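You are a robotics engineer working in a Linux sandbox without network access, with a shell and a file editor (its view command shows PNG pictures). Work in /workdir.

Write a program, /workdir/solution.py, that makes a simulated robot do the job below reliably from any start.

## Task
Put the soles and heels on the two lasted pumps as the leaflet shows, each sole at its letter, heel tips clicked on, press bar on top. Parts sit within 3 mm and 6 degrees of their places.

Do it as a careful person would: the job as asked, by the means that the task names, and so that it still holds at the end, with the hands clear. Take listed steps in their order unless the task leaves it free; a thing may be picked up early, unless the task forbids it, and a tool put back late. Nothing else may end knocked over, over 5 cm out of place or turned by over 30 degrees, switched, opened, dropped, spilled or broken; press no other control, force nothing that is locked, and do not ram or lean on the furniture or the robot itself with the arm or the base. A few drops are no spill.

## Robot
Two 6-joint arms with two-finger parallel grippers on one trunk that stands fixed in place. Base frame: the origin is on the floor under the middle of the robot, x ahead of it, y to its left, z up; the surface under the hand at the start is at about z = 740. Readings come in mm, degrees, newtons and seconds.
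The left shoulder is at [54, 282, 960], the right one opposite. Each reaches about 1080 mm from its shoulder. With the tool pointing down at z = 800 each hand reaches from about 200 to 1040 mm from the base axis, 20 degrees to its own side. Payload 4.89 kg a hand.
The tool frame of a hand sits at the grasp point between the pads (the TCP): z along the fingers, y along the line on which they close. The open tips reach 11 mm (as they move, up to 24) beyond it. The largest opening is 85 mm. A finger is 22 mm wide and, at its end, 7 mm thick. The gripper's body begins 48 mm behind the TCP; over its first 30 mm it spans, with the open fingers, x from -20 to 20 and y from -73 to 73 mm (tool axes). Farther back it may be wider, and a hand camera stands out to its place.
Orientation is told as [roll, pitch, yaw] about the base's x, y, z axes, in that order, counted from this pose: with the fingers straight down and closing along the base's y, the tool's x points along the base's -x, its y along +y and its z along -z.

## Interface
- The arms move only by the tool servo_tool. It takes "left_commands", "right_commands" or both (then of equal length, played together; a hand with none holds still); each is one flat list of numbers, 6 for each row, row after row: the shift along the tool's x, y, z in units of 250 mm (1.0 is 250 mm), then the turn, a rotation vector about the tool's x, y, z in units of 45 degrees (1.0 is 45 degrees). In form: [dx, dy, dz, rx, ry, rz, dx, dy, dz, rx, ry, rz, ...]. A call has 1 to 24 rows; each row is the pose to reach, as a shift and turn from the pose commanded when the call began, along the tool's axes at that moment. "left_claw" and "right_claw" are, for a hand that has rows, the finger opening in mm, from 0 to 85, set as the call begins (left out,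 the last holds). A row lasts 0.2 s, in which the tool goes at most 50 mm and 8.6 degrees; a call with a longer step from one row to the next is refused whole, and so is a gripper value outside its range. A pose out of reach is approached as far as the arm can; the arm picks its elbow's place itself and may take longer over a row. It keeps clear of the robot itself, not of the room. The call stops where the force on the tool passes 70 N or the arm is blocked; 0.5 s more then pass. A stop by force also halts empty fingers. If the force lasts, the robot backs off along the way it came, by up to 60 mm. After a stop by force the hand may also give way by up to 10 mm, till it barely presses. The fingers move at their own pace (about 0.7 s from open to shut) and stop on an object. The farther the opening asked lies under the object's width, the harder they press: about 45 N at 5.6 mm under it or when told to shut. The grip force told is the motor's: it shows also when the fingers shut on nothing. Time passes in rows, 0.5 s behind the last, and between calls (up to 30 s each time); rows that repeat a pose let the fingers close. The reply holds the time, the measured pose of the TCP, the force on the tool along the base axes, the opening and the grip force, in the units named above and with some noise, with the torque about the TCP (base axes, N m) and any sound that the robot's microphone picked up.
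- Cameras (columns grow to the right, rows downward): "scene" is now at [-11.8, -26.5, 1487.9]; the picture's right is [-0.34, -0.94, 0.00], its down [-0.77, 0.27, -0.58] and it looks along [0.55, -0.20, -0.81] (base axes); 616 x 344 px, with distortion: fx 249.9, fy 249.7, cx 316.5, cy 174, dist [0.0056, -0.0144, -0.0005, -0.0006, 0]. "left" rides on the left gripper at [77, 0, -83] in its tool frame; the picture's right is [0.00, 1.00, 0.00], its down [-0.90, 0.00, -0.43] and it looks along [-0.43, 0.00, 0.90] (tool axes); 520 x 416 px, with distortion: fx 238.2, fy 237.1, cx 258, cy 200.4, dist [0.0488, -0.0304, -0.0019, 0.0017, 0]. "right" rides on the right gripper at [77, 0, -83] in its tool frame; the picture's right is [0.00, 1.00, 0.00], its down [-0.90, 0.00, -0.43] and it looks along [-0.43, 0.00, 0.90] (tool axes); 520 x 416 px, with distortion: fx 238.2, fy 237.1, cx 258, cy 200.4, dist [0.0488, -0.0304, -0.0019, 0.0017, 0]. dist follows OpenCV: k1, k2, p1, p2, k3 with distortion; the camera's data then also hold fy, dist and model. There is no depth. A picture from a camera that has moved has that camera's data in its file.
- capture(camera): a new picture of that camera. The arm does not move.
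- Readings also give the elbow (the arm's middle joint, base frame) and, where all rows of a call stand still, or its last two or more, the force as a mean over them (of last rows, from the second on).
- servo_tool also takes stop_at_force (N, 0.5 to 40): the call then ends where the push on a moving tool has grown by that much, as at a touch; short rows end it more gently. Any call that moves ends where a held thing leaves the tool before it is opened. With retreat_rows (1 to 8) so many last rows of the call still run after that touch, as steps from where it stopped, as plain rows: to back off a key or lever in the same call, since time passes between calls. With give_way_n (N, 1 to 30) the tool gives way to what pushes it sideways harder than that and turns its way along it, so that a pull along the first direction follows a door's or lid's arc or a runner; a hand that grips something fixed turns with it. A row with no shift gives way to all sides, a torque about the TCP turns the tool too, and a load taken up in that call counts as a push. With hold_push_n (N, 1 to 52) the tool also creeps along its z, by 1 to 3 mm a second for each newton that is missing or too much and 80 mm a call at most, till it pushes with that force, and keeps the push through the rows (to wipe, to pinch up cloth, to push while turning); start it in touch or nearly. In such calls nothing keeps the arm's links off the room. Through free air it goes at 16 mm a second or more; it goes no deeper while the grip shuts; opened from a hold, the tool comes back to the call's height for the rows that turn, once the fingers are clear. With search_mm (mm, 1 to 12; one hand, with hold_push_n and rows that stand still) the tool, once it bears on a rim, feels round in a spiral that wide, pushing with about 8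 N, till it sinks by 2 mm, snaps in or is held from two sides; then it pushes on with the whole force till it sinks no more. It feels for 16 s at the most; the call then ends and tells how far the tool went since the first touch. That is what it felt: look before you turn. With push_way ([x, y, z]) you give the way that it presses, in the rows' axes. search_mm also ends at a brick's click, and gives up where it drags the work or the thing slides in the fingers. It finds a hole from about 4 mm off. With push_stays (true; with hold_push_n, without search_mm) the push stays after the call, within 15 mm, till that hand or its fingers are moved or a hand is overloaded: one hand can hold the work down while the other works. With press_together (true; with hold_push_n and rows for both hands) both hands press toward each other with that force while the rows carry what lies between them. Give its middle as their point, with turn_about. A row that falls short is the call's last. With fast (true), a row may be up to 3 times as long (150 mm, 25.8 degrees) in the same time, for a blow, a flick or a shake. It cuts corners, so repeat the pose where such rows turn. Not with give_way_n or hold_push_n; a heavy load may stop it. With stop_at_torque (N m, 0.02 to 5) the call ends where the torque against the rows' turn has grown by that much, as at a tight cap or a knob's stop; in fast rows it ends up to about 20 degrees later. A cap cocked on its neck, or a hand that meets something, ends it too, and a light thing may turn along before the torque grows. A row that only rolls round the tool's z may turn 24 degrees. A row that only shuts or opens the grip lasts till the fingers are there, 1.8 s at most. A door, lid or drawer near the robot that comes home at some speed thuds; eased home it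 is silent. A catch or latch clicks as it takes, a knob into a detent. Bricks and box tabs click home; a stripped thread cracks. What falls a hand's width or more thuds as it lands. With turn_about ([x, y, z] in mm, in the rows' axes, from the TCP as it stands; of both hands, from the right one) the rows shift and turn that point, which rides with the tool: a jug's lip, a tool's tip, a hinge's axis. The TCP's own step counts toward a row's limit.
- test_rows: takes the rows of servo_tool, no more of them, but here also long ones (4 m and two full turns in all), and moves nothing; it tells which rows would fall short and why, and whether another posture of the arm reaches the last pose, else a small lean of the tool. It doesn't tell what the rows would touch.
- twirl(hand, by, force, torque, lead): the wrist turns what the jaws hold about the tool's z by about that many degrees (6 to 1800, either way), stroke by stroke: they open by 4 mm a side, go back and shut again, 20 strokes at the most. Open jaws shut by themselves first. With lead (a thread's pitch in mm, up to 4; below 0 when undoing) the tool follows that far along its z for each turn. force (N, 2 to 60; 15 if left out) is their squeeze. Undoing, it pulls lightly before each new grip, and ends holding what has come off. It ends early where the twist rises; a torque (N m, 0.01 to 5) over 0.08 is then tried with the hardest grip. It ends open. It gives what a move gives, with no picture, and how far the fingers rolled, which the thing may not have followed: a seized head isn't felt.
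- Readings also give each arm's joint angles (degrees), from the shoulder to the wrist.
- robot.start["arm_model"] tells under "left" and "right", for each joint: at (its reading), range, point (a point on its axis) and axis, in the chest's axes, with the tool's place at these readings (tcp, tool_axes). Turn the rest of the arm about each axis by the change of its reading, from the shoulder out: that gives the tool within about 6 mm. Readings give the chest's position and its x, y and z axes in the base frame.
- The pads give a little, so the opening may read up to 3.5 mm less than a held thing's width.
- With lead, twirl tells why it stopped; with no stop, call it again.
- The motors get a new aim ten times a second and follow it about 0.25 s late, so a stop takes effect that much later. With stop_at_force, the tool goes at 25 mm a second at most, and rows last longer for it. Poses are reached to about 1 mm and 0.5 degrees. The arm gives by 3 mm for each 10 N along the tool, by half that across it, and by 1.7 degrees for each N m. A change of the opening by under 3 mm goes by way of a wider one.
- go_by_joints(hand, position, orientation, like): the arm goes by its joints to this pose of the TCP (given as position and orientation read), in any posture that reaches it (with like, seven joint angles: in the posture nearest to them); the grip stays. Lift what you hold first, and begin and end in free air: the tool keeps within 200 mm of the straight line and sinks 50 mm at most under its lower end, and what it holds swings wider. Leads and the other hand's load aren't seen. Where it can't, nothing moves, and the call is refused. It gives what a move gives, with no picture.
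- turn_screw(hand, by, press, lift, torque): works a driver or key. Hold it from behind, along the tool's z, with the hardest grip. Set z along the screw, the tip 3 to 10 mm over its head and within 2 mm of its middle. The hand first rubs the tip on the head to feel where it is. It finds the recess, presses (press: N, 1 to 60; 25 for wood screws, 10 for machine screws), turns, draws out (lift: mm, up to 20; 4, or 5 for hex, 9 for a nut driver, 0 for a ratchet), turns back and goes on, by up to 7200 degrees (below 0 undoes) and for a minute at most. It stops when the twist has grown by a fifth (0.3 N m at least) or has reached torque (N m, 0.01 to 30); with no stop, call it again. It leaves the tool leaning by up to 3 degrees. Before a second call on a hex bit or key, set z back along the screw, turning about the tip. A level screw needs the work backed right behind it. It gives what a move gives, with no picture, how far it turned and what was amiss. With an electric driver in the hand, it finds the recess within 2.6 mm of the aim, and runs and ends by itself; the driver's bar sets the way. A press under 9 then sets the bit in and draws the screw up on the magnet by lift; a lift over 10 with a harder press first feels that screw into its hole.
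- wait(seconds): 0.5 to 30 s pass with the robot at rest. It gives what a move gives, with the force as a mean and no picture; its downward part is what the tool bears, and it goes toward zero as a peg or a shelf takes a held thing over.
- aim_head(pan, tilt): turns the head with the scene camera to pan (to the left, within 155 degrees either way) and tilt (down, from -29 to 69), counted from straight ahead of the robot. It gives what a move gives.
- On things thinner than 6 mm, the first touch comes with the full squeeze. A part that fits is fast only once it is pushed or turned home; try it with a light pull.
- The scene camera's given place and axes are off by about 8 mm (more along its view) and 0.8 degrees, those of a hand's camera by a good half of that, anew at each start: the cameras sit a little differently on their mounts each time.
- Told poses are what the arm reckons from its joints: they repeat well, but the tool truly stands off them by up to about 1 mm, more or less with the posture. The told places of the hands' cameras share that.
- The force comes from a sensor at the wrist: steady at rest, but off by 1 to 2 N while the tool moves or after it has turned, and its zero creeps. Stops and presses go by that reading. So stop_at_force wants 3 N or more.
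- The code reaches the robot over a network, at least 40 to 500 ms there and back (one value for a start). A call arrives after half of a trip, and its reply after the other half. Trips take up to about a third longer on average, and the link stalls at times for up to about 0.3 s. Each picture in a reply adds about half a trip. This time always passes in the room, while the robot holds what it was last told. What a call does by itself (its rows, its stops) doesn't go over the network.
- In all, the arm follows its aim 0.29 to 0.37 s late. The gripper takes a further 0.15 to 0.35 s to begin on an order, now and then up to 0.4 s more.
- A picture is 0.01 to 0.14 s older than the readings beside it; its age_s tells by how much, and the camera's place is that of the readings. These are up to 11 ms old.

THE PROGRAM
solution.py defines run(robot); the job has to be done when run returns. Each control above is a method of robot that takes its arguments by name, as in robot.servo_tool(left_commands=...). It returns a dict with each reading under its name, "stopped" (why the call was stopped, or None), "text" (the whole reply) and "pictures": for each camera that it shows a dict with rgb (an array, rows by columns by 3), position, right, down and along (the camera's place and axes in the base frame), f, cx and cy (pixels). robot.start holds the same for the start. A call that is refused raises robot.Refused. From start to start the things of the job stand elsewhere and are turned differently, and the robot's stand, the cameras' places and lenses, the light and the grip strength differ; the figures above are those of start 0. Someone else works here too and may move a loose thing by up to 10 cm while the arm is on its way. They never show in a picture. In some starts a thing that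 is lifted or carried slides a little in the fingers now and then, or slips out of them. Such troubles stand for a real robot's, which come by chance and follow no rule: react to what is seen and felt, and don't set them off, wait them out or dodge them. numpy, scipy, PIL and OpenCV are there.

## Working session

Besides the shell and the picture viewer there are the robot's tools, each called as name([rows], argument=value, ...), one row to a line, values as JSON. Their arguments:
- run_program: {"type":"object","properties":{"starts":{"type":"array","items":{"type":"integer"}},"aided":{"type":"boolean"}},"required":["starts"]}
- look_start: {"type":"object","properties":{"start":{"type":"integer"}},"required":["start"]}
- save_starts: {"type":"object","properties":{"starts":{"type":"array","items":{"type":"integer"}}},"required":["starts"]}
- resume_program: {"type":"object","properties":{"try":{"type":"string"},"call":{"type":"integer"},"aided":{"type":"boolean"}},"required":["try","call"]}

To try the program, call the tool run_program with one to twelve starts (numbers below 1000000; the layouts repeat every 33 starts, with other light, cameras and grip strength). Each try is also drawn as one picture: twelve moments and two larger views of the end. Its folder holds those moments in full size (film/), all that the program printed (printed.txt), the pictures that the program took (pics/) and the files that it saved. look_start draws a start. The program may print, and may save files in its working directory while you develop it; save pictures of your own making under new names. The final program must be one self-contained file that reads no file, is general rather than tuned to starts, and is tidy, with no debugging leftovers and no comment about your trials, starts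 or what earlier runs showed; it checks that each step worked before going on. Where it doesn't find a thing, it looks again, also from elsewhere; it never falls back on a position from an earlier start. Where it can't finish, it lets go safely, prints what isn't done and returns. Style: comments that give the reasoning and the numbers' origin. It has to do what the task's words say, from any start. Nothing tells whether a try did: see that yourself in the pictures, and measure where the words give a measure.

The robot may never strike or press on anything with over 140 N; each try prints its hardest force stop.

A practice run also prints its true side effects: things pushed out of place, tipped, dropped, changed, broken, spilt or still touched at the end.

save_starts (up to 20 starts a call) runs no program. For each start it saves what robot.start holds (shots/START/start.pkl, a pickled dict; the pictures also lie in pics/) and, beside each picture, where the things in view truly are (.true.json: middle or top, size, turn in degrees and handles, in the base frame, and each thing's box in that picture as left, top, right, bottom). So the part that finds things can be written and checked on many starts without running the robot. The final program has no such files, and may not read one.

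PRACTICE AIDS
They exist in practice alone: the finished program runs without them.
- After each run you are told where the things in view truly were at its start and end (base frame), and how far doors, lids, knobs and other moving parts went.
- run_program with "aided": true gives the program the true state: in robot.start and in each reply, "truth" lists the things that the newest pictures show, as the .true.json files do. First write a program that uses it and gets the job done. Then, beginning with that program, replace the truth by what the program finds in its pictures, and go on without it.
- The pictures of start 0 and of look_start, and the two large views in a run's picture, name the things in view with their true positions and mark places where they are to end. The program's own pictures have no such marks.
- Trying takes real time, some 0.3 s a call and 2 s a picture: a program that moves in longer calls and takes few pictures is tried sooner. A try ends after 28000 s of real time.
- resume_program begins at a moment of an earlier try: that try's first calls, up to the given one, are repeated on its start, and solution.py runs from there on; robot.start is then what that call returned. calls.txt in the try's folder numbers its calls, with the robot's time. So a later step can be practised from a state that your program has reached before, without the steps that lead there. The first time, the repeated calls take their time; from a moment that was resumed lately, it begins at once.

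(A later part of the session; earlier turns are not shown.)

```bash
cd /workdir; cat src/i_grip.py
```

```text
# ------------------------------------------------------------------------------------------------
# Choosing a grip
# ------------------------------------------------------------------------------------------------

def across(kind, x):
    """A site where the pads can take the part: its frame (on the underside, closing along y), width and height."""
    body, sides = kind.body, kind.rim[np.abs(kind.rim[:, 0, 0] - x) < 11, 1]
    ahead, aside, _ = np.sign(sides[:, 0].round(2)) @ sides
    frame = flat([x, 0, body.bottom(x)], np.degrees(np.arctan2(aside, ahead)))
    y = apply(inverse(frame), kind.skin[np.abs(kind.skin[:, 0] - x) < 11])[:, 1]
    slope = np.degrees(np.arctan2(body.bottom(x + 5) - body.bottom(x - 5), 10))
    return (frame @ shift(0, (y.min() + y.max()) / 2, 0) @ turn([0, -slope, 0]), np.ptp(y),
            float(body.top(x) - body.bottom(x)))


def lengthwise(kind):
    return flat([kind.centre[0], 0, 0], 90), kind.body.high[0] - kind.body.low[0], kind.body.high[2]


def askew(kind, heading):
    """Between the two outermost points at any heading. The part may turn in such a grip."""
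    skin = apply(turn([0, 0, -heading]), kind.skin)
    x, y, _ = (skin[skin[:, 1].argmin()] + skin[skin[:, 1].argmax()]) / 2
    return turn([0, 0, heading]) @ shift(x, y, 0), np.ptp(skin[:, 1]), kind.body.high[2]


def by_faces(sites):
    """The same sites for a part that lies on its side."""
    return [((frame @ shift(0, 0, height / 2) @ turn([roll, 0, 0]) @ shift(0, 0, -width / 2), height, width),
             penalty + 1) for (frame, width, height), penalty in sites for roll in (90, -90)]


def grip_sites(thing, only_to_move, ahead):
    """The sites worth trying, each with a penalty. On long parts they lie `ahead` of the usual ones."""
    kind = thing.kind
    if kind is SHANK:  # best near its holes, where an error in heading matters least
        sites = [(across(kind, x + ahead), 0 if only_to_move else 0.05 * abs(x - 10))
                 for x in (-8, 10, 28, 50, 75, 100)]
        return sites + by_faces(sites) * only_to_move
    if kind in SOLES.values():  # where its sides are parallel
        return [(across(kind, x + ahead), penalty) for x, penalty in ((5, 3), (50, 0), (66, 1), (140, 4))]
    if kind is BAR:  # it is heavy, and would tip in the fingers
        sites = [(across(kind, x + ahead), abs(x) / 12) for x in (0, -34, 34, -60, 60)]
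        return sites + by_faces(sites[1:]) * only_to_move
    others = [(askew(kind, a), 22 if thing.on_back else 7) for a in (-68, -45, -22, 22, 45, 68)] * only_to_move
    if kind in (CORK, PAD):
        return [(lengthwise(kind), 0), (across(kind, -10), 4)] + others
    return [(across(kind, 8), 0), (lengthwise(kind), 2.5)] + others


class Grip:
    """The tool's pose in the part's frame, and what the planner has worked out for it."""

    def __init__(self, thing, tool, width, bite, cost):
        self.kind, self.guise, self.spot, self.on_back = thing.kind, thing.guise, thing.centre, thing.on_back
        self.tool, self.width, self.bite, self.cost = tool, width, bite, cost
        self.hand = self.opening = self.way_in = self.way_out = self.goal = self.drop = self.taken = None

    def over(self, height):
        """The tool's pose that holds the part so high over its goal."""
        return shift(height * UP) @ self.goal @ self.tool

    def height(self):
        return (self.hand.pose @ inverse(self.tool))[2, 3] - self.goal[2, 3]

    def releases(self):
        """Ways to let go of the part over the bench, the best first: cost, pose, and the guise it ends in.

        A part that has fallen over is stood on an edge, leaning so that it tips right side up. The
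        thin parts would balance at 83 degrees or more, the tip at 80, the block at 74, the bar,
        sideways, at 58. Failing that, the part is laid down as it was.
        """
        kind, fingers, body = self.kind, finger_points(self.width + 10), body_points(self.width + 10)
        lying = turn([180, 0, 0]) if self.on_back else kind.rests[0]
        tilts = (12, 24, 36, 48, 58, 66) + (72,) * (kind in (TIP, *THIN))
        ways = [(tilt / 12, lying @ turn(sign * tilt * axis), kind) for tilt in tilts for axis in np.eye(3)[:2]
                for sign in (1, -1) if tilt < 40 or axis[1] or kind.radius < 40]
        as_it_was = 25 if self.on_back else 15, self.guise.rests[0], self.guise
        for cost, pose, guise in [(0, lying, kind), *ways, as_it_was]:
            pose = standing(kind, pose)
            tool, skin = pose @ self.tool, apply(pose, kind.skin)
            fall = max(0, 0.3 - apply(tool, fingers)[:, 2].min(), 3 - apply(tool, body)[:, 2].min())
            length, to_palm = (np.linalg.norm(points - skin[skin[:, 2].argmin()], axis=1)
                               for points in (skin, apply(tool, body[np.abs(body[:, 1]) < 22])))
            caught = guise is kind and (lying @ self.tool)[2, 2] > 0.3 and length.max() + 5 > to_palm.min()
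            if fall < 12 and not caught and tool[2, 2] < 0 and apply(tool, -WRIST_TO_TCP * UP)[2] > 110:
                yield cost, shift(fall * UP) @ pose, guise


def standing(kind, pose):
    """The pose, shifted so that the part stands on the origin."""
    return shift(-np.r_[apply(pose, kind.centre)[:2], apply(pose, kind.skin)[:, 2].min()]) @ pose


def possible_grips(thing, only_to_move, between):
    """The tool may lean about the line on which it closes; for a mere move also a little across it.

    `between` is added to all the sites, rolls and pitches.
    """
    grips, enough = [], 5.5 if thing.kind is SHANK else 4.4  # a thin part pops out of the very tips
    rolls = np.add((0, -6, 6, -13, 13, -24, 24, -34, 34) if only_to_move else (0,), between[1])
    for (frame, width, height), penalty in grip_sites(thing, only_to_move, between[0]):
        upright = (thing.pose @ frame)[2, 2]
        if abs(upright) < 0.3:  # one finger would have to get under the part
            continue
        if upright < 0 and only_to_move:
            frame = frame @ turn([180, 0, 0], np.array([0, 0, height / 2]))
        for roll, pitch in itertools.product(rolls, np.arange(-70, 71, 10) + between[2]):
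            slant = angle((thing.pose @ frame @ turn([roll, 0, 0]) @ turn([0, pitch, 0]))[:3, 2], UP)
            if slant > 68:
                continue
            corner = 11 * np.clip(pitch / 25, -1, 1)  # a leaning pad grips with its lower corner
            sin, cos = abs(np.sin(np.radians(roll))), np.cos(np.radians(roll))
            lower = min(width * sin / cos, height)  # by so much, one pad then meets the part below the other
            span = width * cos + lower * sin
            middle = frame @ shift(0, 0, height - lower / 2) @ turn([roll, 0, 0])
            rise = (11 - abs(corner)) * abs(np.sin(np.radians(pitch))) + (lower * cos - width * sin) / 2
            for bite, flip in itertools.product({2.4, 3.3, 4.4, 5.5, 7, max(height - 1.5, 3.3)}, (0, 180)):
                tool = (middle @ shift(0, 0, rise - bite * cos) @ turn([0, pitch, 0])
                        @ shift(-corner, 0, finger_reach(span)) @ DOWN @ turn([0, 0, flip]))
                shallow = 2 * max(enough - bite, 0) + 0.25 * max(height - 1.5 - bite, 0) + 0.1 * max(bite - height, 0)
                cost = penalty + shallow + 0.06 * abs(pitch) + 0.2 * abs(roll) + 0.02 * slant
                grips.append(Grip(thing, tool, span, bite, cost))
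    return sorted(grips, key=lambda grip: grip.cost)


def stroke_poses(thing, way):
    """Poses of shut fingers behind the part, to push it; then poses on top of it, to draw it along.

    The rubber tips hold better on a part than that does on the bench or the plate.
    """
    skin, fingers = apply(thing.pose, thing.kind.skin), apply_each(VIEWS, finger_points(0))
    lowest = fingers[np.arange(len(VIEWS)), fingers[..., 2].argmin(1)]
    tips = fingers[..., 2] < lowest[:, 2:] + max(np.ptp(skin[:, 2]), 5)
    middles = np.sum(fingers * tips[..., None], 1) / tips.sum(1)[:, None]
    ahead = np.where(tips, (fingers - middles[:, None]) @ way, 0).max(1)
    behind = thing.centre - middles + np.outer(((skin - thing.centre) @ way).min() - 6 - ahead, way)
    behind[:, 2] = skin[:, 2].min() + 1.5 - lowest[:, 2]
    face = apply(thing.pose, thing.guise.face)
    spots = [face[np.linalg.norm(face - thing.centre - lead * way, axis=1).argmin()] for lead in (10, 200)]
    for positions in (behind, *(spot - lowest for spot in spots)):
        poses = VIEWS.copy()
        poses[:, :3, 3] = positions
        yield poses, positions is not behind


def along(pose, offsets, spacing=10):
    """The pose carried through these offsets, in small steps."""
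    corners = np.vstack([np.zeros(3), offsets])
    return np.array([shift(point) @ pose for a, b in zip(corners, corners[1:])
                     for point in np.linspace(a, b, int(np.linalg.norm(b - a) / spacing) + 2)[1:]])


class Planner(Lookout):
    def ways_out(self, thing):
        """Ways to lift the part, with costs: straight up, or first aside from under a shoe or a ledge."""
        skin = thinned(thing.kind.skin, 80)
        near_jig = self.jig.distance(apply(inverse(self.jig_pose) @ thing.pose, skin)).min() < 70
        top = UP * (max(BENCH + SEAT + RISE - thing.low[2], 50) if near_jig else 50)
        ways = []
        for reach in (0, 20, 45, 80, 120):
            for aside, rise in itertools.product(circle(0, 0, reach, 16 if reach else 1), (8, 18, 45)):
                way = [rise * UP, np.r_[aside, rise], np.r_[aside, 0] + top]
                room = self.room(along(thing.pose, way), skin, thing)
                # It may brush along what it leans on at first.
                ways.append((reach / 30 + 1.5 * max(-room[:2].min(), 0) + 1.5 * max(3 - room[2:].min(), 0), way))
        return [way for way in sorted(ways, key=lambda way: way[0]) if way[0] < 14]

    def check_pick(self, grip, thing, ways_out, care):
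        """Fill in the opening and the ways in and out. Gives the cost of their tightness."""
        def body_room(poses, opening):
            return min(self.room(poses, body_points(opening)).min(), self.arm_room(grip.hand, poses).min() + 3)

        pose, choices = thing.pose @ grip.tool, []
        for play, way in itertools.product((8, 5, 3), (45 * UP, -45 * pose[:3, 2])):
            opening = min(grip.width + 2 * play, 85)
            poses = np.vstack([pose[None], along(pose, [3 * UP, way])])
            fingers = self.room(poses, finger_points(opening), thing)
            if thing.distance(apply_each(along(pose, [way], 3), finger_points(opening)).reshape(-1, 3)).min() < care:
                continue
            if fingers[0] > 0.3 * care and fingers[1:].min() > care and (body := body_room(poses, opening)) > 3 * care:
                cost = 1.5 * max(3 - fingers[1:].min(), 0) + 0.3 * max(9 - body, 0) + 12 / play - 1.5
                choices.append((cost, opening, way))
                if cost < 0.9:
                    break
        if choices:
            cost, grip.opening, grip.way_in = min(choices, key=lambda choice: choice[0])
            gripper = np.vstack([finger_points(grip.width)[::2], body_points(grip.width)])
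            ends = np.array([shift(way[-1]) @ pose for _, way in ways_out])
            roomy = (self.arm_room(grip.hand, ends) > 0) & (self.room(ends, body_points(grip.width)) > 5)
            for further, grip.way_out in itertools.islice(itertools.compress(ways_out, roomy), 12):
                poses = along(pose, grip.way_out, 15)
                if self.arm_room(grip.hand, poses).min() > 0 and self.room(poses, gripper, thing).min() > 2 * care:
                    return cost + further
        return np.inf

    def check_place(self, grip, step):
        """Fill in the goal, and how far over it the fingers have to let go. Gives the cost."""
        camera = grip.tool @ MOUNT
        guide = grip.tool[:3, 3] * [1, 0, 0] if step.kind is BAR else np.zeros(3)
        seen = apply(inverse(camera), guide)
        cost = (0.15 * max(angle(camera[:3, 3] - guide, UP) - 45, 0)  # the camera has to see it in the fingers
                + 10 * max(abs(seen[1] / seen[2] + 0.1) - 0.5, 0))
        heights = np.array([0, 1, 2, 3, 4, 5, 6, 7, 8, 10, 12, 15, 25, 35, step.entry + 25])
        for place in step.places:
            goal = self.jig_pose @ place
            poses = np.array([shift(0, 0, height) @ goal @ grip.tool for height in heights])
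            tipped = [poses[0] @ turn(4 * axis) for axis in np.r_[np.eye(3), -np.eye(3)]]  # to make up for a slide
            if self.arm_room(grip.hand, np.array([poses[0], poses[-1], *tipped])).min() < 0:
                continue
            fingers = self.room(poses, np.vstack([finger_points(grip.width), finger_points(grip.width + 8)]))
            grip.drop = heights[np.argmax(fingers > -0.4)]
            body = self.room(poses[heights >= grip.drop], body_points(grip.width + 8)).min()
            if grip.drop <= 10 and fingers[heights >= grip.drop + 3].min() > 1.5 and body > 4:
                grip.goal = goal
                return cost + (0.5 if step.pinned else 1.2) * grip.drop + 0.2 * max(10 - body, 0)
        return np.inf

    def best_grip(self, thing, step=None, limit=30.0, between=(0, 0, 0), care=1.0):
        """The cheapest grip that takes the part to its place or, with no step, just off its spot.

        `care` scales the margins, which are 1 mm for the fingers and 3 mm for the gripper's body.
        """
        best, grips = None, possible_grips(thing, step is None, between)
        ways_out = self.ways_out(thing)
        if not grips or not ways_out:
            return None
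        poses, widths = thing.pose @ np.array([grip.tool for grip in grips]), np.array([grip.width for grip in grips])
        for hand in self.hands:
            roomy = self.arm_room(hand, poses) > 0
            for width in set(widths):
                for points, least in ((body_points(width)[::3], 3), (finger_points(width + 6), 0.3)):
                    some = roomy & (widths == width)
                    roomy[some] = self.room(poses[some], points, thing) > least * care
            for grip in map(copy.copy, itertools.compress(grips, roomy)):
                if grip.cost + ways_out[0][0] >= limit:
                    break
                grip.hand = hand
                grip.cost += 3 * sum(old.kind is grip.kind and old.hand is hand and grip.bite <= old.bite
                                     and max(gap(old.tool, grip.tool)) < 12
                                     for old in self.failed_grips)
                grip.cost += self.check_place(grip, step) if step else next(grip.releases(), [np.inf])[0]
                if grip.cost + ways_out[0][0] < limit:
                    grip.cost += self.check_pick(grip, thing, ways_out, care)
                    if grip.cost < limit:
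                        best, limit = grip, grip.cost - 0.2
        return best

    def best_stroke(self, thing, length=60):
        """How shut fingers can slide the part to where there is more room over it.

        Gives the hand, its pose at the part, the stroke, and whether the fingertips stand on the part.
        """
        ways = unit(np.c_[circle(0, 0, 1, 24), np.zeros(24)])
        overhead = thing.centre + length * ways[:, None] + np.outer((100, 130, 160, 270), UP)
        merits = self.distance(overhead, thing, 150).mean(1) + self.random.uniform(0, 8, len(ways))
        for way in ways[np.argsort(-merits)]:
            if self.room(along(shift(2.5 * UP) @ thing.pose, [length * way]), thing.kind.skin, thing).min() < 0.5:
                continue
            for (poses, on_top), hand in itertools.product(stroke_poses(thing, way), self.hands):
                poses = poses[self.arm_room(hand, poses) > 0]
                for pose in sorted(poses[self.room(poses, body_points(0)[::3]) > 3], key=lambda pose: pose[2, 2]):
                    path = along(shift(15 * UP) @ pose, [-15 * UP, length * way - 15 * UP, length * way], 8)
                    if (self.arm_room(hand, path).min() > 0 and self.room(path, body_points(0)).min() > 3
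                            and self.room(path, finger_points(0), thing).min() > -1):  # they feel their way
                        return hand, pose, length * way, on_top
        return None, None, None, None

    def free_spot(self, grip):
        """Where to let go of the part on open bench, in the right hand's easy reach, and how it will lie."""
        kind, hand = grip.kind, grip.hand
        spots = np.array([shift(x, y, BENCH) for x in range(320, 600, 20) for y in range(-520, 260, 20)])
        in_doubt = kind in THIN and grip.on_back is not False  # then the camera has to fly over it
        for x, y in circle(0, 0, 45, 4) if in_doubt else [(0, 0)]:
            spots = spots[self.arm_room(self.right, spots @ shift(x, y, 30) @ DOWN) > 30]
        spots = spots[np.linalg.norm(spots[:, :2, 3] - self.right.base[:2], axis=1) < 780]
        gripper = np.vstack([finger_points(grip.width + 10), body_points(grip.width + 10)])[::4]
        for _, pose, guise in grip.releases():
            points = apply(pose @ grip.tool, gripper)
            points = np.vstack([points[points[:, 2] < 55], apply(pose, kind.skin), apply(pose, kind.face)])
            choices = []
            for heading in range(0, 360, 20):
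                places = spots @ turn([0, 0, heading])
                for height in (0, 50):
                    places = places[self.arm_room(hand, places @ shift(height * UP) @ pose @ grip.tool) > 15]
                if len(places):
                    around = self.open_bench(apply_each(places, points)[..., :2]).min(1)
                    merit = np.minimum(around, 40) - 0.03 * np.linalg.norm((places - hand.pose)[:, :3, 3], axis=1)
                    choices.append((merit.max(), around[merit.argmax()], places[merit.argmax()]))
            _, around, place = max(choices, key=lambda choice: choice[0], default=(0, 0, None))
            if around > 6:
                return place @ pose, Thing(guise, place @ standing(kind, guise.rests[0]))
        raise Setback("no free spot for the " + kind.name)

    def open_bench(self, points):
        """How far points lie from anything that stands on the bench, as seen from above."""
        corner, taken = np.array([0, -1000]), np.ones((1000, 550), np.uint8)
        for thing in self.things:
            cells = (apply(thing.pose, thing.kind.skin)[:, :2] - corner) / 2
            cv2.fillConvexPoly(taken, cv2.convexHull(np.int32(cells)), 0)
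        taken[:, :125] = 0  # the bench's front edge is at x = 195; stay 55 mm behind it
        return 2 * sample(cv2.distanceTransform(taken, cv2.DIST_L2, 5), (points - corner) / 2)
```

```bash
cd /workdir; cat src/j_handle.py
```

```text
# ------------------------------------------------------------------------------------------------
# Taking, holding and laying down a part
# ------------------------------------------------------------------------------------------------

class Handler(Planner):
    def confirm(self, hand, thing):
        new = self.look_closely(hand, thing)
        self.things.remove(thing)
        if new is None:
            self.phantoms.append(thing)
            self.look_around(thing.centre)
            raise Setback("the %s is not where it was seen" % thing.kind.name)
        self.things.append(new)
        return new

    def neighbour(self, thing, points, reach):
        """The loose part, other than this one, that is nearest to the points, if it is within reach."""
        others = [(other.distance(points).min(), other) for other in self.things
                  if other.kind in STOCK and not other.fitted and other is not thing]
        return min(others + [(reach, None)], key=lambda other: other[0])[1]

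    def plan(self, thing, step):
        """A grip that puts the part on or, if there is no good one, a grip to move it to open bench."""
        grip = step and self.best_grip(thing, step)
        if not grip or grip.cost > 10:
            grip = self.best_grip(thing, limit=grip.cost - 7 if grip else 40) or grip
        for care in np.repeat((1, 0.5, 0), 4):  # in a tight spot, half a step or a millimetre decides
            grip = grip or self.best_grip(thing, None, 40, self.random.uniform(-1, 1, 3) * (10, 4, 5), care)
        return grip

    def hindrance(self, thing):
        """The nearest loose part, if it is only for loose parts that there is no room to grip this one."""
        cleared = copy.copy(self)
        cleared.things = [other for other in self.things if other.kind not in STOCK or other.fitted]
        return cleared.plan(thing, None) and self.neighbour(thing, apply(thing.pose, thing.kind.skin), 90)

    def right_side_up(self, thing, step):
        """Whether a thin part may go on as it lies. If not, moving it turns it over or brings it into view."""
        if thing.on_back is not False and step.moves > 5:
            print("%s: it may lie the wrong way up, but turning it hasn't helped" % step.name)
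            thing.on_back = False
        elif thing.on_back is not False:
            thing.on_back = self.lies_on_back(thing)
        return thing.on_back is False

    def take(self, thing, step, depth=0):
        """Take the part, or else what is in its way. Gives the grip; it has a goal if it is for the step.

        The hand that will take it looks at it first, since the two arms' errors differ.
        """
        face = apply(thing.pose, thing.kind.face)
        blocker = self.neighbour(thing, np.vstack([face + height * UP for height in (2, 4, 6)]), 0)
        looked = []
        while not blocker or depth > 1:
            grip = self.plan(thing, step)
            hand = grip.hand if grip else self.nearer_hand(apply(thing.pose, thing.kind.skin), 200)
            if hand not in looked:
                thing = self.confirm(hand, thing)
                looked.append(hand)
                if step and thing.kind in THIN and not self.right_side_up(thing, step):
                    step = None
            elif grip:
                if sum(np.linalg.norm(old.spot - thing.centre) < 15 for old in self.failed_grips) > 2:
                    self.rake(thing)
                self.pick(thing, grip)
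                return grip
            else:
                blocker = self.hindrance(thing)
                if not blocker or depth > 1:
                    self.rake(thing)
                    raise Setback("the fingers can't get at the " + thing.kind.name)
        return self.take(blocker, None, depth + 1)

    def rake(self, thing):
        """Slide a part away from a spot where it can't be gripped, if there is a way to, and begin anew."""
        hand, pose, stroke, on_top = self.best_stroke(thing)
        if not hand or self.on_shoes(thing):  # from the shoes it would fall
            return
        self.use(hand)
        self.move(hand, shift(15 * UP) @ pose, 0)
        if hand.feel(shift(-4 * on_top * UP) @ pose, 5, 2):
            if on_top:
                hand.push(6)
            pose = hand.pose if on_top else shift(UP) @ hand.pose
        hand.feel(shift(stroke) @ pose, 6 + 3 * on_top, 3, stroke)
        self.things.remove(thing)
        self.things.append(Thing(thing.guise, shift(0.85 * (hand.pose - pose)[:3, 3]) @ thing.pose))
        hand.play([*along(hand.pose, [-0.05 * stroke, 15 * UP])])
        raise Setback("the %s couldn't be gripped where it lay, and has been slid out" % thing.kind.name)

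    def pick(self, thing, grip):
        hand, pose, name = grip.hand, thing.pose @ grip.tool, thing.kind.name
        above = shift(grip.way_in) @ pose
        self.failed_grips.append(grip)  # until it has worked, or turned out not to be at fault
        self.use(hand)
        self.move(hand, above, grip.opening)
        if not any(max(gap(thing.pose, doubted)) < 3 for doubted in self.doubted):
            picture = hand.look()
            seen, share = fit(thing.guise, thing.pose, [picture], spread=(0.5, 0.5, 0.5, 1, 1, 1))
            if share < 0.3 or gap(seen, thing.pose, thing.kind.centre)[0] > 2.5:
                self.doubted.append(thing.pose)  # if a new look finds it there again, this view is just poor
                self.failed_grips.pop()
                raise Setback("the %s seems to have been moved" % name)
        if not hand.feel(shift(grip.way_in / 6) @ pose, 6, 4, -grip.way_in):
            hand.feel(pose, 6, 1.5, -grip.way_in)
        if gap(hand.pose, pose)[0] > 2.5:
            hand.play(hand.line(above))
            raise Setback("the fingers met something over the " + name)
        if grip.bite < 4:  # the fingers would ride over so low an edge, unless they brush what it lies on
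            hand.feel(shift((grip.bite - 4.6) * UP) @ pose, 5)
        self.events.clear()
        hand.set_claw(grip.width - 10)
        if not -4.5 < hand.opening - grip.width < 3 or self.lost(grip):
            hand.set_claw(grip.opening)
            hand.play(hand.line(above))
            raise Setback("the fingers did not close on the %s as they should" % name)
        self.things.remove(thing)
        hand.grip, grip.taken = grip, inverse(thing.pose) @ hand.pose
        hand.play([*along(hand.pose, grip.way_out[:1], 4), *along(hand.pose, grip.way_out, 15)[1:]])
        if self.lost(grip):
            raise Setback("the %s slipped out" % name)
        self.failed_grips.pop()

    def lost(self, grip):
        return grip.hand.opening < max(grip.width - 6, 0.3 * grip.width) or self.noticed("left the tool")

    def sight(self, grip):
        """See how the part sits in the fingers. Says whether it has slid by more than a trifle.

        One picture hardly tells the distance, so the fit is held to the pose in which the part was
        taken, but loosely in height, the way that its weight pulls it.
        """
        if self.lost(grip):
            raise Setback("the %s slipped out" % grip.kind.name)
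        picture, tips = grip.hand.look(), apply(grip.taken, UP * finger_reach(grip.width))
        turns = [sign * turned for turned in (10 * grip.taken[:3, 1], 4 * UP) for sign in (1, -1)]
        starts = [np.r_[0, 0, -sunk, 0, 0, 0] for sunk in (0, 5, 10)] + [np.r_[0, 0, 0, turned] for turned in turns]
        pose, share = max((fit(grip.kind, picture.tool @ inverse(grip.taken), [picture], (8, 6, 4, 3, 2, 1.5),
                               (0.5, 0.5, 3, 3, 3, 2), pivot=tips, start=start) for start in starts),
                          key=lambda trial: trial[1])
        if share < 0.5:
            raise Setback("the %s is not to be made out in the fingers" % grip.kind.name)
        before, grip.tool = grip.tool, inverse(pose) @ picture.tool
        distance, degrees = gap(inverse(before), inverse(grip.tool))
        return distance > 2 or degrees > 4

    @staticmethod
    def let_go(grip):
        hand = grip.hand
        hand.set_claw(max(grip.width, hand.opening) + 8)
        hand.grip = None
        hand.play([shift(height * UP) @ hand.pose for height in (2, 6, 14, 30, 45)])

    def lay_down(self, grip):
        grip.goal, thing = self.free_spot(grip)
        self.move(grip.hand, grip.over(30))
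        if not grip.hand.feel(grip.over(6), 5, 4):
            grip.hand.feel(grip.over(0), 5)
        self.let_go(grip)
        thing.on_back = None if grip.on_back else grip.on_back  # turning it over may have failed
        self.things.append(thing)

    def free_hands(self):
        """Lay down what a hand still holds, and look for what it has lost."""
        for hand in self.hands:
            if hand.grip and not self.lost(hand.grip):
                self.lay_down(hand.grip)
            if hand.grip:
                point, hand.grip = apply(hand.pose @ inverse(hand.grip.tool), hand.grip.kind.centre), None
                hand.set_claw(hand.claw)  # the loss may still be about to stop a call
                hand.rise(30, 10)
                self.look_around(point)
```

```bash
cd /workdir; cat src/k_job.py
```

```text
# ------------------------------------------------------------------------------------------------
# The job
# ------------------------------------------------------------------------------------------------

class Cobbler(Handler):
    def clicked(self):
        """Whether the last that was heard of a tip is the snap as it latches, not the pop as it comes loose."""
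        heard = " ".join(self.events)
        return max(heard.rfind("snap"), heard.rfind("click")) > heard.rfind("pop")

    def line_up(self, grip, step, height):
        """Hold the part over its place, as it now sits in the fingers."""
        for _ in range(3):
            grip.hand.play(grip.hand.line(grip.over(height), 20) + [grip.over(height)])
            if not self.sight(grip):
                return
            if self.check_place(grip, step) > 15:
                raise Setback("the %s has slid too far in the fingers" % grip.kind.name)

    def lower(self, grip, step):
        """Bring the part down over its pins or into its pocket. Says whether it got there."""
        hand = grip.hand

        def sink(height, force, stride, guided=True):
            goal = shift((height - grip.height()) * UP) @ hand.pose if guided else grip.over(height)
            hand.feel(goal, force, stride)
            nearly = grip.drop + (2.5 if step.kind is TIP else 4.5)
            return grip.height() < max(height + 1.2, nearly) or self.clicked() or self.lost(grip)

        hand.play(hand.line(grip.over(max(step.entry, grip.drop) + 4), 4))
        if not step.pinned:
            return sink(grip.drop - 1, 5, 1, False)
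        entered = sink(max(step.entry - 8, -2), 6, 1.2, False)
        if entered and step.entry > 12 and not self.lost(grip):
            if self.sight(grip):  # a thin part that misses the pins just tips in the fingers
                return False
            entered = sink(grip.drop + 3, 8, 2.5) and sink(grip.drop - 3, 5, 1.2)
        if not entered:
            hand.push(7, search_mm=3)
        return entered or sink(grip.drop - 3, 6, 1.5)

    def thread_on(self, grip, step):
        hand = grip.hand
        self.line_up(grip, step, step.clear)
        for _ in range(3):
            self.line_up(grip, step, max(step.entry, grip.drop) + 10)
            if self.lower(grip, step):
                return
            hand.rise(step.entry + 12 - grip.height(), 5)
        raise Setback("the %s doesn't go on" % step.kind.name)

    def put_on(self, grip, step):
        hand = grip.hand
        try:
            self.move(hand, grip.over(step.clear))
            self.thread_on(grip, step)
        except Setback:
            if gap(hand.pose, grip.over(grip.height()))[0] > 25:
                raise
            if not self.lost(grip):  # what slips out over its place may well have fallen into it
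                hand.rise(max(step.clear - grip.height(), 0), 5)
                raise
        if step.kind is TIP and not self.clicked() and not self.lost(grip):
            hand.push(14)  # it would slide in the fingers at a little over 20 N
        self.let_go(grip)
        step.goal, step.thing = grip.goal, Thing(step.kind, grip.goal)
        step.thing.fitted, step.thing.on_back = True, False
        self.things.append(step.thing)

    def reach_down(self, step, site, opening, depth):
        """Bring the fingertips down to a site on the work. Gives their pose there, and whether they touched."""
        hand = self.right
        poses = np.array([step.goal @ site @ shift(UP * finger_reach(opening)) @ DOWN @ turn([0, 0, flip])
                          for flip in (0, 180)])
        room = np.minimum(np.minimum(self.link_room(hand, poses), self.room(poses, body_points(opening))), 10)
        pose = poses[np.argmax(room - 0.001 * np.abs(hand.posture(poses)[1] - hand.posture(hand.pose)[1]))]
        self.use(hand)
        self.move(hand, shift(step.clear * UP) @ pose, opening)
        return pose, hand.feel(shift(7 * UP) @ pose, 6, 4) or hand.feel(shift(-depth * UP) @ pose, 5)

    def touch(self, step, site, opening, force=5):
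        """Set the fingertips on a site with this force, and lift them. Gives how high over the site they rested."""
        pose, _ = self.reach_down(step, site, opening, 2)
        self.right.push(force)
        height = (self.right.pose - pose)[2, 3]
        self.right.rise(step.clear)
        return height

    def gauge(self, step):
        """How much too high a part stands over the rim of its recess.

        Pictures can't tell: the gap round a part is as dark as the part. Touching the rim as well
        as the part takes out the arm's error.
        """
        frame, _, thickness = across(step.kind, 105 if step.kind is SHANK else 0)
        beside = np.array([0, 23 * step.side, 0] if step.kind is SHANK else [40, 0, 0])
        astray = (inverse(step.goal @ frame) @ step.thing.pose @ frame)[:3, 3] @ unit(beside)
        beside = beside + max(astray, 0) * unit(beside)  # or the fingers would meet the part, not the rim
        rim = self.touch(step, frame @ shift(beside + step.recess * UP), 0)
        return self.touch(step, frame @ shift(0, 0, max(thickness, step.recess)), 0) - rim

    def square_up(self, step):
        """Centre a part: at each site, one finger and then the other pushes it as far as its place."""
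        kind, hand = step.kind, self.right
        sites = ([across(kind, 105 if kind is SHANK else 140)] if step.pinned
                 else [across(kind, 24), across(kind, -10), lengthwise(kind)])
        for frame, width, thickness in sites:
            # The fingers come down beside the part, both as it was seen and as it should lie.
            local = apply(inverse(step.goal @ frame) @ step.thing.pose, kind.skin)
            sides = np.r_[local[np.abs(local[:, 0]) < 13, 1], -width / 2, width / 2]
            aside, opening = (sides.min() + sides.max()) / 2, min(np.ptp(sides) + 10, 85)
            height = 0.3 * thickness
            if step.recess:  # it rests on the rim, so they must pass just over that
                height += step.recess + min(self.touch(step, frame @ shift(0, aside, step.recess), opening), 2)
            pose, blocked = self.reach_down(step, frame @ shift(0, aside, height), opening, 0)
            play = (hand.opening - width) / 2
            for offset in () if blocked else (play, -play, 0):
                goal = shift((offset - aside) * (step.goal @ frame)[:3, 1]) @ pose
                hand.feel(goal, 8, way=(goal - hand.pose)[:3, 3])
            hand.rise(step.clear)

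    def press(self, step, force):
        """Press a part down, the fingertips on both sides of its pins. Gives how much too high it stays."""
        top = shift(UP * step.kind.slabs[-1].top(np.zeros(1)))
        return self.touch(step, top, 0 if step.kind in (BAR, TIP) else 14, force)

    def inspect(self, step):
        """Measure the part. Gives how far it is off: in height, in degrees, and sideways at its ends."""
        kind, new = step.kind, self.look_closely(self.right, step.thing)
        self.things.remove(step.thing)
        step.thing = new
        if new is None:
            self.look_around(apply(step.goal, kind.centre))
            raise Setback("the %s is not at its place" % kind.name)
        new.fitted = True
        self.things.append(new)
        off = inverse(step.goal) @ new.pose
        aside = np.linalg.norm((apply(off, kind.skin) - kind.skin)[:, :2], axis=1).max()
        return (apply(off, kind.centre) - kind.centre)[2], gap(off, np.eye(4))[1], aside

    @staticmethod
    def nearly_on(step, thing):
        """Whether pushing and pressing can bring the part home from where it is."""
        aside = np.linalg.norm((thing.centre - apply(step.goal, step.kind.centre))[:2])
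        return aside < (7 if step.pinned else 16) and gap(thing.pose, step.goal)[1] < (15 if step.pinned else 35)

    def settle(self, step):
        """See that the part sits right, and help it if it doesn't."""
        for round_ in range(6 if step.recess else 3):
            height, degrees, aside = self.inspect(step)
            if not self.nearly_on(step, step.thing):
                break
            if step.recess:
                # On the rim, its middle is too high by half the recess or more.
                if (aside < 4.5 or round_ > 1) and -2.2 < self.gauge(step) < 0.7:
                    return
                self.square_up(step)
            elif step.kind in SOLES.values() and aside > 2.5 and round_ < 2:
                self.square_up(step)
            elif step.kind is TIP:  # even after a click: opening fingers draw back, and may pull it loose
                proud = self.press(step, 25 + 10 * round_)
                if self.clicked() or round_ and proud < 2:
                    return
            elif (height < 1.7 and degrees < 3.5 or self.press(step, 12) < 2) and aside < 5:
                return
        step.thing.fitted, step.thing = False, None
        raise Setback("it doesn't sit right, and has to come off again")

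    def uncover(self):
        """Move aside an outsole that has room under it for a part, and look there."""
        raised = [sole for kind in SOLES.values() for sole in self.loose(kind) if sole.centre[2] > BENCH + 10]
        if raised:
            sole = max(raised, key=lambda sole: sole.centre[2])
            self.take(sole, None)
            self.free_hands()
            self.look_around(sole.centre)

    def locate(self, step):
        """The loose part for this step. Of twins, the one that lies more to the shoe's side."""
        on_jig = functools.partial(self.look_around, apply(self.jig_pose, self.jig.centre))
        for search in () if self.loose(step.kind) else (self.survey, on_jig, self.uncover, self.uncover):
            search()
            if any(thing.merit > SURE for thing in self.loose(step.kind)):
                break
        if not self.loose(step.kind):
            raise Setback("no %s is to be seen" % step.kind.name)
        return max(self.loose(step.kind),
                   key=lambda thing: (thing.merit > SURE, self.on_shoes(thing), step.side * thing.centre[1]))

    def fetch(self, step):
        try:
            return self.take(self.locate(step), step)
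        except Setback:
            for thing in self.loose(step.kind):  # what won't come off again is given another chance
                if step.goal is not None and self.on_shoes(thing) and self.nearly_on(step, thing):
                    step.thing, thing.fitted = thing, True
            raise

    def follow_sole(self, step):
        """A pad's pocket is in the outsole, which has some play on the pins."""
        sole = next(thing for thing in self.things if thing.kind is SOLES[step.side])
        lying = inverse(self.jig_pose) @ sole.pose
        pocket = apply(lying, np.r_[POCKET * [1, step.side], RISE + LEATHER])
        step.places = [flat([*pocket[:2], RISE + LEATHER], heading_of(lying))]

    def do(self, step):
        if step.kind is PAD:
            self.follow_sole(step)
        for _ in range(16):
            try:
                self.free_hands()
                if not step.thing:
                    grip = self.fetch(step)
                    if grip.goal is None:
                        step.moves += 1
                        continue
                    self.put_on(grip, step)
                self.settle(step)
                return
            except Setback as trouble:
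                print("%s: %s" % (step.name, trouble))
        raise Setback("no success with the " + step.name)

    def withdraw(self):
        """Leave the hands empty and clear of the work."""
        for hand in self.hands:
            with contextlib.suppress(Setback):
                self.free_hands()
            if hand.grip:  # there is no way to a free spot, so set it down where it is
                hand.feel(shift((BENCH - hand.pose[2, 3]) * UP) @ hand.pose, 5, 4)
                self.let_go(hand.grip)
            with contextlib.suppress(Setback):
                self.move(hand, self.rest_pose(hand), 85)


def run(robot):
    cobbler, steps = Cobbler(robot), leaflet()
    try:
        cobbler.find_jig()
        cobbler.survey()
        while steps:
            cobbler.do(steps[0])
            del steps[0]
    except Setback as trouble:  # later parts would cover the fault, so the work ends here
        print("Stopped: %s. Not done: %s." % (trouble, ", ".join(step.name for step in steps)))
    else:
        print("All parts are on.")
    if cobbler.jig_pose is not None:
        cobbler.withdraw()
```

```bash
cd /workdir; cat src/g_world.py src/h_look.py
```

```text
# ------------------------------------------------------------------------------------------------
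# The workplace: what stands where, and how the hands get about in it
# ------------------------------------------------------------------------------------------------

class Setback(Exception):
    """A step did not work out; the caller looks again and tries anew."""


class Workplace:
    def __init__(self, robot):
        self.robot = robot
        self.events = []        # sounds and reasons for stops since the fingers last closed on a part
        self.hands = [Hand(robot, name, self.events) for name in ("right", "left")]
        self.right = self.hands[0]  # the jig stands to its side: only this hand reaches all of it
        self.jig, self.jig_pose = Jig(), None
        self.things = []
        self.phantoms = []      # sightings that a closer look did not bear out
        self.doubted = []       # poses of parts that the last look before gripping did not bear out
        self.failed_grips = []
        self.grains = {}        # of the thin parts' upper faces, by kind
        self.random = np.random.default_rng(0)

    def other(self, hand):
        return self.hands[hand is self.right]

    def noticed(self, *words):
        return any(word in event for word in words for event in self.events)

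    def distance(self, points, without=None, reach=30):
        """Distance of points from everything known; exact up to `reach`."""
        shape, points = points.shape[:-1], points.reshape(-1, 3)
        local = apply(inverse(self.jig_pose), points)
        out = np.minimum(self.jig.room_distance(local), points[:, 2] - BENCH)
        low = np.flatnonzero(local[:, 2] < POST_TOP + 10 + reach)
        if len(low):
            points, local = points[low], local[low]
            near = (np.abs(local[:, 0] - 95) < 125 + reach) & (np.abs(local[:, 1]) < 120 + reach)
            out[low[near]] = np.minimum(out[low[near]], self.jig.distance(local[near]))
            first, last = points.min(0) - reach, points.max(0) + reach
            for thing in self.things:
                if thing is not without and np.all(thing.low < last) and np.all(thing.high > first):
                    near = thing.encloses(points, reach)
                    if near.any():
                        out[low[near]] = np.minimum(out[low[near]], thing.distance(points[near], reach))
        return out.reshape(shape)

    def link_room(self, hand, poses):
        """How much room the links have, beyond 10 mm for the roughness of their model."""
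        balls, _, leeway = hand.posture(poses)
        other = self.other(hand)
        parked = self.rest_pose(other)
        others = np.vstack([other.posture(parked)[0], apply(parked, [0, 0, -60]), other.base])
        apart = np.linalg.norm(balls[..., None, :] - others, axis=-1) - np.r_[other.BALL_RADII + 50, 160, 200]
        trunk = np.hypot(balls[..., 0], balls[..., 1]) - np.where(balls[..., 2] < 940, 70, 35)  # wider at the waist
        room = (np.min([self.distance(balls, reach=90), apart.min(-1), trunk], 0) - hand.BALL_RADII - 10).min(-1)
        return np.where(leeway > 0, room, np.minimum(room, leeway))

    def arm_room(self, hand, poses):
        """The same for choosing where to go, which also leaves out what the arm has failed to reach."""
        room = self.link_room(hand, poses)
        for wrist in hand.shunned:
            room[np.linalg.norm(poses[:, :3, 3] - WRIST_TO_TCP * poses[:, :3, 2] - wrist, axis=1) < 60] = -1
        return room

    def room(self, poses, points, without=None):
        """For each pose of the tool, how much room these points of it have."""
        return self.distance(apply_each(poses, points), without).min(1)

    def clearance(self, hand, poses, openings=()):
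        poses = np.reshape(poses, (-1, 4, 4))
        points = [part for opening in (hand.opening, *openings)
                  for part in (finger_points(opening)[::2], body_points(opening))]
        if hand.grip:
            points.append(apply(inverse(hand.grip.tool), hand.grip.kind.skin))
        return np.minimum(self.link_room(hand, poses), self.room(poses, np.vstack(points)))

    def stations(self, hand, pose):
        """Poses by which to leave or near this one: over it, nearer to the robot, or back along the tool."""
        place, pointing = pose[:3, 3], pose[:3, 2]
        roll = np.clip(hand.posture(pose)[1], 1 - ROLL_LIMIT, ROLL_LIMIT - 1)
        middle = np.array([450.0, self.jig_pose[1, 3] / 2 + hand.side * 170, 1080.0])
        stations = [(np.r_[place[:2], max(place[2], height)] * (1 - pull) + middle * pull, pull) for height, pull in
                    ((0, 0), (880, 0), (970, 0), (880, 0.25), (1020, 0.1), (900, 0.6), (0, 1))]
        stations += [(place - 150 * pointing, 0), (place + [-130, 0, 40], 0)]
        return [hand.with_roll(position, pointing * (1 - pull) - UP * pull, roll) for position, pull in stations]

    def route(self, hand, goal):
        """Rows to the goal that keep 15 mm from everything; less only near an end that has less itself."""
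        ends = np.array([hand.pose, goal])
        at_ends, (outward, inward) = self.clearance(hand, ends), (self.stations(hand, end) for end in ends)
        best = -8, None
        for i, j in sorted(itertools.product(range(len(outward)), repeat=2), key=sum):
            stations = [hand.pose, outward[i], inward[j], goal]
            legs = [leg for leg in zip(stations, stations[1:]) if max(gap(*leg)) > 0.01]
            poses = np.array([goal] + [pose for leg in legs for pose in hand.sweep(*leg, step=16)])
            away = np.linalg.norm(poses[:, None, :3, 3] - ends[:, :3, 3], axis=-1)
            wanted, room = np.minimum((at_ends - 2 + 0.1 * away).min(1), 15), self.clearance(hand, poses)
            if (room - wanted).min() > best[0] and np.all(room > np.minimum(wanted - 3, 1)):
                best = (room - wanted).min(), legs
            if best[0] >= 0:
                break
        if best[1] is None:
            raise Setback("no clear way for the %s hand" % hand.name)
        return [pose for leg in best[1] for pose in hand.sweep(*leg)]

    def move(self, hand, goal, claw=None):
        """Go to the goal. The fingers travel at the narrower of their old and new openings."""
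        if claw is not None and claw < hand.claw:
            hand.set_claw(claw)
        stopped = hand.play(self.route(hand, goal) + [goal])
        if not stopped and 3 < max(gap(hand.pose, goal)) < 12:  # a long way magnifies the error of the tool's angles
            stopped = hand.play(hand.line(goal) + [goal])
        if stopped or max(gap(hand.pose, goal)) > 5:
            if not stopped or "left the tool" not in stopped:
                hand.shunned.append(apply(goal, -WRIST_TO_TCP * UP))
            raise Setback("the %s hand did not get there: %s" % (hand.name, stopped or "it fell short"))
        if claw is not None and claw > hand.claw:
            hand.set_claw(claw)

    def rest_pose(self, hand):
        """Out of the other hand's way and, on the right, with the wrist well off the wall."""
        y = 600 if hand.side > 0 else max(-520, self.jig_pose[1, 3] - 220)
        return shift(380, y, 1120) @ DOWN

    def use(self, hand):
        other = self.other(hand)
        if gap(other.pose, self.rest_pose(other))[0] > 40:
            self.move(other, self.rest_pose(other))

    def viewpoint(self, hand, points, distance, used=(), slant=20, roll=None, margin=15):
        """The best pose of the tool for seeing the points, and what speaks against it.

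        The view should be no more than `slant` off the vertical, and 35 degrees from those in `used`:
        across a long thing, since its edges look the same from anywhere along them.
        """
        target = points.mean(0)
        _, sizes, axes = np.linalg.svd(points - target, full_matrices=False)
        crosswise = np.eye(3) - np.outer(axes[0], axes[0]) * (1 - sizes[1] / sizes[0])
        stretch = np.repeat([1.0, 1.25, 1.6, 2.1], len(VIEWS))
        poses = np.tile(VIEWS, (4, 1, 1))
        back = -poses[:, :3, :3] @ GAZE
        eyes = target + back * stretch[:, None] * distance
        poses[:, :3, 3] = eyes - poses[:, :3, :3] @ MOUNT[:3, 3]
        fingertips = np.array([[0, side * 50, finger_reach(85 * abs(side))] for side in (-1, 0, 1)])
        fit_for_use = np.minimum(self.arm_room(hand, poses), self.room(poses, fingertips)) > margin
        poses, back, eyes, stretch = (a[fit_for_use] for a in (poses, back, eyes, stretch))
        points = thinned(points, 10)
        seen = np.einsum("npi,nij->npj", points - eyes[:, None], poses[:, :3, :3] @ MOUNT[:3, :3])
        across, down = np.abs(seen[..., 0]) / seen[..., 2], seen[..., 1] / seen[..., 2]
        shown = (across < 0.95) & (down > -0.75) & (down < np.where(across < 0.25, 0.6, 0.2))  # past the fingers
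        rays = points[:, None] + unit(eyes[:, None] - points)[:, :, None] * np.arange(30, 180, 18)[:, None]
        rays = apply(inverse(self.jig_pose), rays)
        shown &= np.minimum(self.jig.distance(rays), self.jig.room_distance(rays)).min(-1) > 0
        cost = (np.maximum(np.degrees(np.arccos(np.clip(back[:, 2], -1, 1))) - slant, 0) + 50 * (stretch - 1)
                + 100 * (1 - shown.mean(1)))
        rolls = hand.posture(poses)[1]
        cost += 0.05 * np.abs(rolls - hand.posture(hand.pose)[1]) if roll is None else 0.5 * np.abs(rolls - roll)
        for picture in used:
            apart = np.degrees(np.linalg.norm((back - unit(picture.pose[:3, 3] - target)) @ crosswise, axis=1))
            cost += 1.5 * np.maximum(35 - apart, 0)
        for i in np.argsort(cost)[:150]:
            if self.clearance(hand, poses[i], (0, 42, 85))[0] > margin:
                return poses[i], cost[i]
        return None, np.inf

    def view(self, hand, points, distance, **wishes):
        pose = self.viewpoint(hand, points, distance, **wishes)[0]
        if pose is None:
            raise Setback("the %s hand can't get a view" % hand.name)
        return self.view_from(hand, pose)

    def view_from(self, hand, pose):
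        self.use(hand)
        self.move(hand, pose, 85)
        return hand.look()


# ------------------------------------------------------------------------------------------------
# Looking for the jig and the parts
# ------------------------------------------------------------------------------------------------

class Lookout(Workplace):
    def find_jig(self):
        """Find the jig roughly with the head's camera, then exactly, and the cameras' mounts with it."""
        picture = self.robot.start["pictures"]["scene"]
        for pan in (-20, 0, -40, 25, None):
            pose, score = spot_jig(Picture(picture), self.jig, shift(600, 0, BENCH + SEAT), 560, 8)
            if score > 0.45:
                self.jig_pose = pose
                break
            if pan is None:
                raise Setback("the jig is not to be seen")
            for hand in self.hands:  # an arm may be in the way
                hand.play(hand.sweep(hand.pose, shift(380, hand.side * 380, 1130) @ DOWN))
            self.robot.aim_head(pan=pan, tilt=50)
            picture = self.robot.capture(camera="scene")["pictures"]["scene"]
        for hand in self.hands:
            pictures, first = [], hand is self.right
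            # The jig has to show in different parts of the picture and with the wrist turned,
            # or a shifted or turned camera can't be told from a shifted or turned jig.
            for x, y, roll in ((-110, 0, -100), (0, 130, 0), (0, -130, 0), (-110, 0, 80), (0, 0, 160), (0, 0, 0)):
                with contextlib.suppress(Setback):
                    pictures.append(self.view(hand, apply(self.jig_pose, self.jig.pale + [x, y, 0]), 200,
                                              roll=roll, slant=10, margin=40 if first else 15))
            pose, share = calibrate(hand, pictures, self.jig, self.jig_pose)
            if share < 0.5:
                raise Setback("the %s camera doesn't show the jig" % hand.name)
            if first:
                self.jig_pose = pose
            hand.correct(apply(self.jig_pose, self.jig.centre) - apply(pose, self.jig.centre))

    def loose(self, kind):
        return [thing for thing in self.things if thing.kind is kind and not thing.fitted]

    def nearer_hand(self, points, distance):
        return min(self.hands, key=lambda hand: self.viewpoint(hand, points, distance, slant=0)[1]
                   + 0.02 * np.linalg.norm(points.mean(0) - hand.base) + 3 * hand.side)

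    def take_stock(self, scans, least=0.35):
        """Enter the scans' best sightings, as many as there are parts and no two in one place."""
        found = [thing for kind in STOCK for thing in self.loose(kind) if thing.merit < SURE]
        self.things = [thing for thing in self.things if thing not in found]
        wanted = [kind for kind in STOCK if sum(thing.kind is kind for thing in self.things) < STOCK[kind]]
        for new in (thing for scan in scans for kind in wanted for thing in scan.candidates(kind)):
            new.merit *= 0.7 ** sum(old.kind is new.kind and new.overlaps(old) for old in self.phantoms)
            if new.merit > least:
                found.append(new)
        for new in sorted(found, key=lambda thing: -thing.merit):
            if (sum(thing.kind is new.kind for thing in self.things) < STOCK[new.kind]
                    and not any(new.overlaps(thing) for thing in self.things if thing.kind in STOCK)):
                self.things.append(new)

    def survey(self):
        """Look over the whole bench, each time from somewhat different places."""
        patch = np.array([[x, y, -SEAT] for x in (-130, 0, 130) for y in (-200, 0, 200)])
        scatter = 50 if self.things else 0
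        pictures = []
        for hand in self.hands[::-1]:
            for x, y in ((-170, 120), (40, 120), (250, 150), (250, 350), (40, 350), (-170, 350)):
                aim = np.r_[[x, hand.side * y] + self.random.uniform(-scatter, scatter, 2), 0]
                with contextlib.suppress(Setback):
                    pictures.append(self.view(hand, apply(self.jig_pose, patch + aim), 330 - scatter, slant=10))
        scan = Scan(self, pictures, self.jig_pose[:2, 3] - [390, 490], self.jig_pose[:2, 3] + [420, 640],
                    [*STOCK, *BOARDS.values()])
        self.things = [thing for thing in self.things if thing.fitted] + [Thing(PLATE, self.jig_pose)]
        for side, board in BOARDS.items():
            # Only the faint rests tell a board's ends apart, but it always points the way the shoes do.
            self.things += [Thing(board, thing.pose @ turn([0, 0, 180 * (thing.pose[0, 0] < 0)]), thing.merit)
                            for thing in scan.candidates(board, 2)
                            if side * (thing.centre - self.jig_pose[:3, 3])[1] > 0][:1]
        self.take_stock([scan])
        self.things += scan.clutter(self.things)

    def views_of(self, points, distance, count=3):
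        hand, pictures = self.nearer_hand(points, distance), []
        for _ in range(count):
            pictures.append(self.view(hand, points, distance, used=pictures))
        return pictures

    def look_around(self, point):
        """Look anew at all that lies near a point: as far as a thing may have been moved, and more."""
        pictures = self.views_of(np.c_[circle(*point[:2], 130, 8), np.full(8, BENCH)], 290)
        scans = []
        if PLATE.body.across(apply(inverse(self.jig_pose), point)) < 40:  # it may lie on the shoes
            higher = self.views_of(apply(self.jig_pose, self.jig.maroon + 30 * UP), 270)
            middle = apply(self.jig_pose, self.jig.centre)
            scans = [Scan(self, higher, middle - 220, middle + 220, STOCK, BENCH + SEAT + height)
                     for height in (-24, -3, 18, 39)]
            pictures += higher
        self.things = [thing for thing in self.things if thing.kind not in STOCK or thing.fitted
                       or np.linalg.norm((thing.centre - point)[:2]) > 140]
        self.take_stock([Scan(self, pictures, point - 250, point + 250, STOCK)] + scans, 0.5)

    @staticmethod
    def on_shoes(thing):
        return thing.centre[2] > BENCH + 60  # the boards' highest rests are 50 mm

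    def look_closely(self, hand, thing, views=2):
        """The part as close views show it, or None where it isn't there."""
        kind, pictures = thing.kind, []
        floor = thing.low[2] - 3 if self.on_shoes(thing) else BENCH
        while True:
            pictures.append(self.view(hand, apply(thing.pose, kind.rim[:, 0]), 150 + 0.6 * kind.radius, used=pictures))
            if len(pictures) < views:
                continue
            scan = Scan(self, pictures, thing.centre - kind.radius - 40, thing.centre + kind.radius + 40, [kind], floor)
            expected = scan.verify(thing.guise, thing.pose, 1 if thing.fitted else 10)
            found = [new for new in scan.candidates(kind, 2) + [expected]
                     if not any(new.overlaps(old) for old in self.things if old.kind is kind and old is not thing)]
            favour = 0.1 if thing.fitted else 0.03  # a recess's outline rivals that of its part
            best = max(found, key=lambda new: new.merit + favour * (new is expected), default=None)
            if best and best.merit > (SURE if len(pictures) == views else 0.57):
                if kind in THIN:
                    lying = flat([*best.pose[:2, 3], BENCH], heading_of(best.pose))
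                    if np.abs(apply(best.pose - lying, kind.skin)).max() < 2:  # that much is the pictures' error
                        best = Thing(kind, lying, best.merit)
                    self.note_face(best, thing, pictures)
                reversed_ = kind is BAR and best.pose[:3, 0] @ thing.pose[:3, 0] < 0  # its ends are alike
                return Thing(kind, best.pose @ turn([0, 0, 180]), best.merit) if reversed_ else best
            if len(pictures) > views:
                return None

    def note_face(self, new, old, pictures):
        """A thin part that still lies on its 14 mm pedestal is right side up, and shows how that face looks."""
        if abs(new.pose[2, 3] - BENCH - 14) < 3.5 and angle(new.pose[:3, 2], UP) < 8:
            new.on_back, grain = False, grain_of(new.kind, new.pose, pictures)
            if grain.agreement > self.grains.get(new.kind, Grain(None, 0.25)).agreement:  # noise stays under that
                self.grains[new.kind] = grain
        elif max(gap(new.pose, old.pose)) < 8:
            new.on_back = old.on_back

    def fly_over(self, thing):
        """Pictures from along a level line close over the part; none where there is no room for that.

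        The wrist doesn't turn between them, so the arm's errors are the same in all.
        """
        for height, hand, heading in itertools.product((108, 120, 135), self.hands, range(0, 360, 45)):
            middle = flat(thing.centre + height * UP, heading_of(thing.pose) + heading) @ DOWN
            poses = np.array([middle @ shift([12, y, 0] - MOUNT[:3, 3]) for y in range(-72, 73, 24)])
            if self.arm_room(hand, poses).min() > 8 and self.clearance(hand, poses, (0, 42, 85)).min() > 8:
                return [self.view_from(hand, pose) for pose in poses]
        return []

    def lies_on_back(self, thing):
        """Whether a thin part lies the wrong way up. None if it must first be moved to where that can be seen.

        The trim tapers like the rest of the heel: its underside is 1.6 % larger. Cork and pad have
        another grain there, which correlates by about 0.1 with that of the upper face, against 0.5 to 1.
        """
        kind, known = thing.kind, self.grains.get(thing.kind)
        if kind is TRIM or known:
            pictures = self.fly_over(thing)
            if not pictures:
                return None
            if kind is TRIM:
                return bool(oversize(kind, thing.pose, pictures) > 0.75)
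            grain = grain_of(kind, fit(kind, thing.pose, pictures)[0], pictures)
            if grain.agreement > 0.45:
                return correlation(known.pattern, grain.pattern) < 0.25
        print("Nothing shows which face of the %s is up; it is used as it lies." % kind.name)
        return False
```

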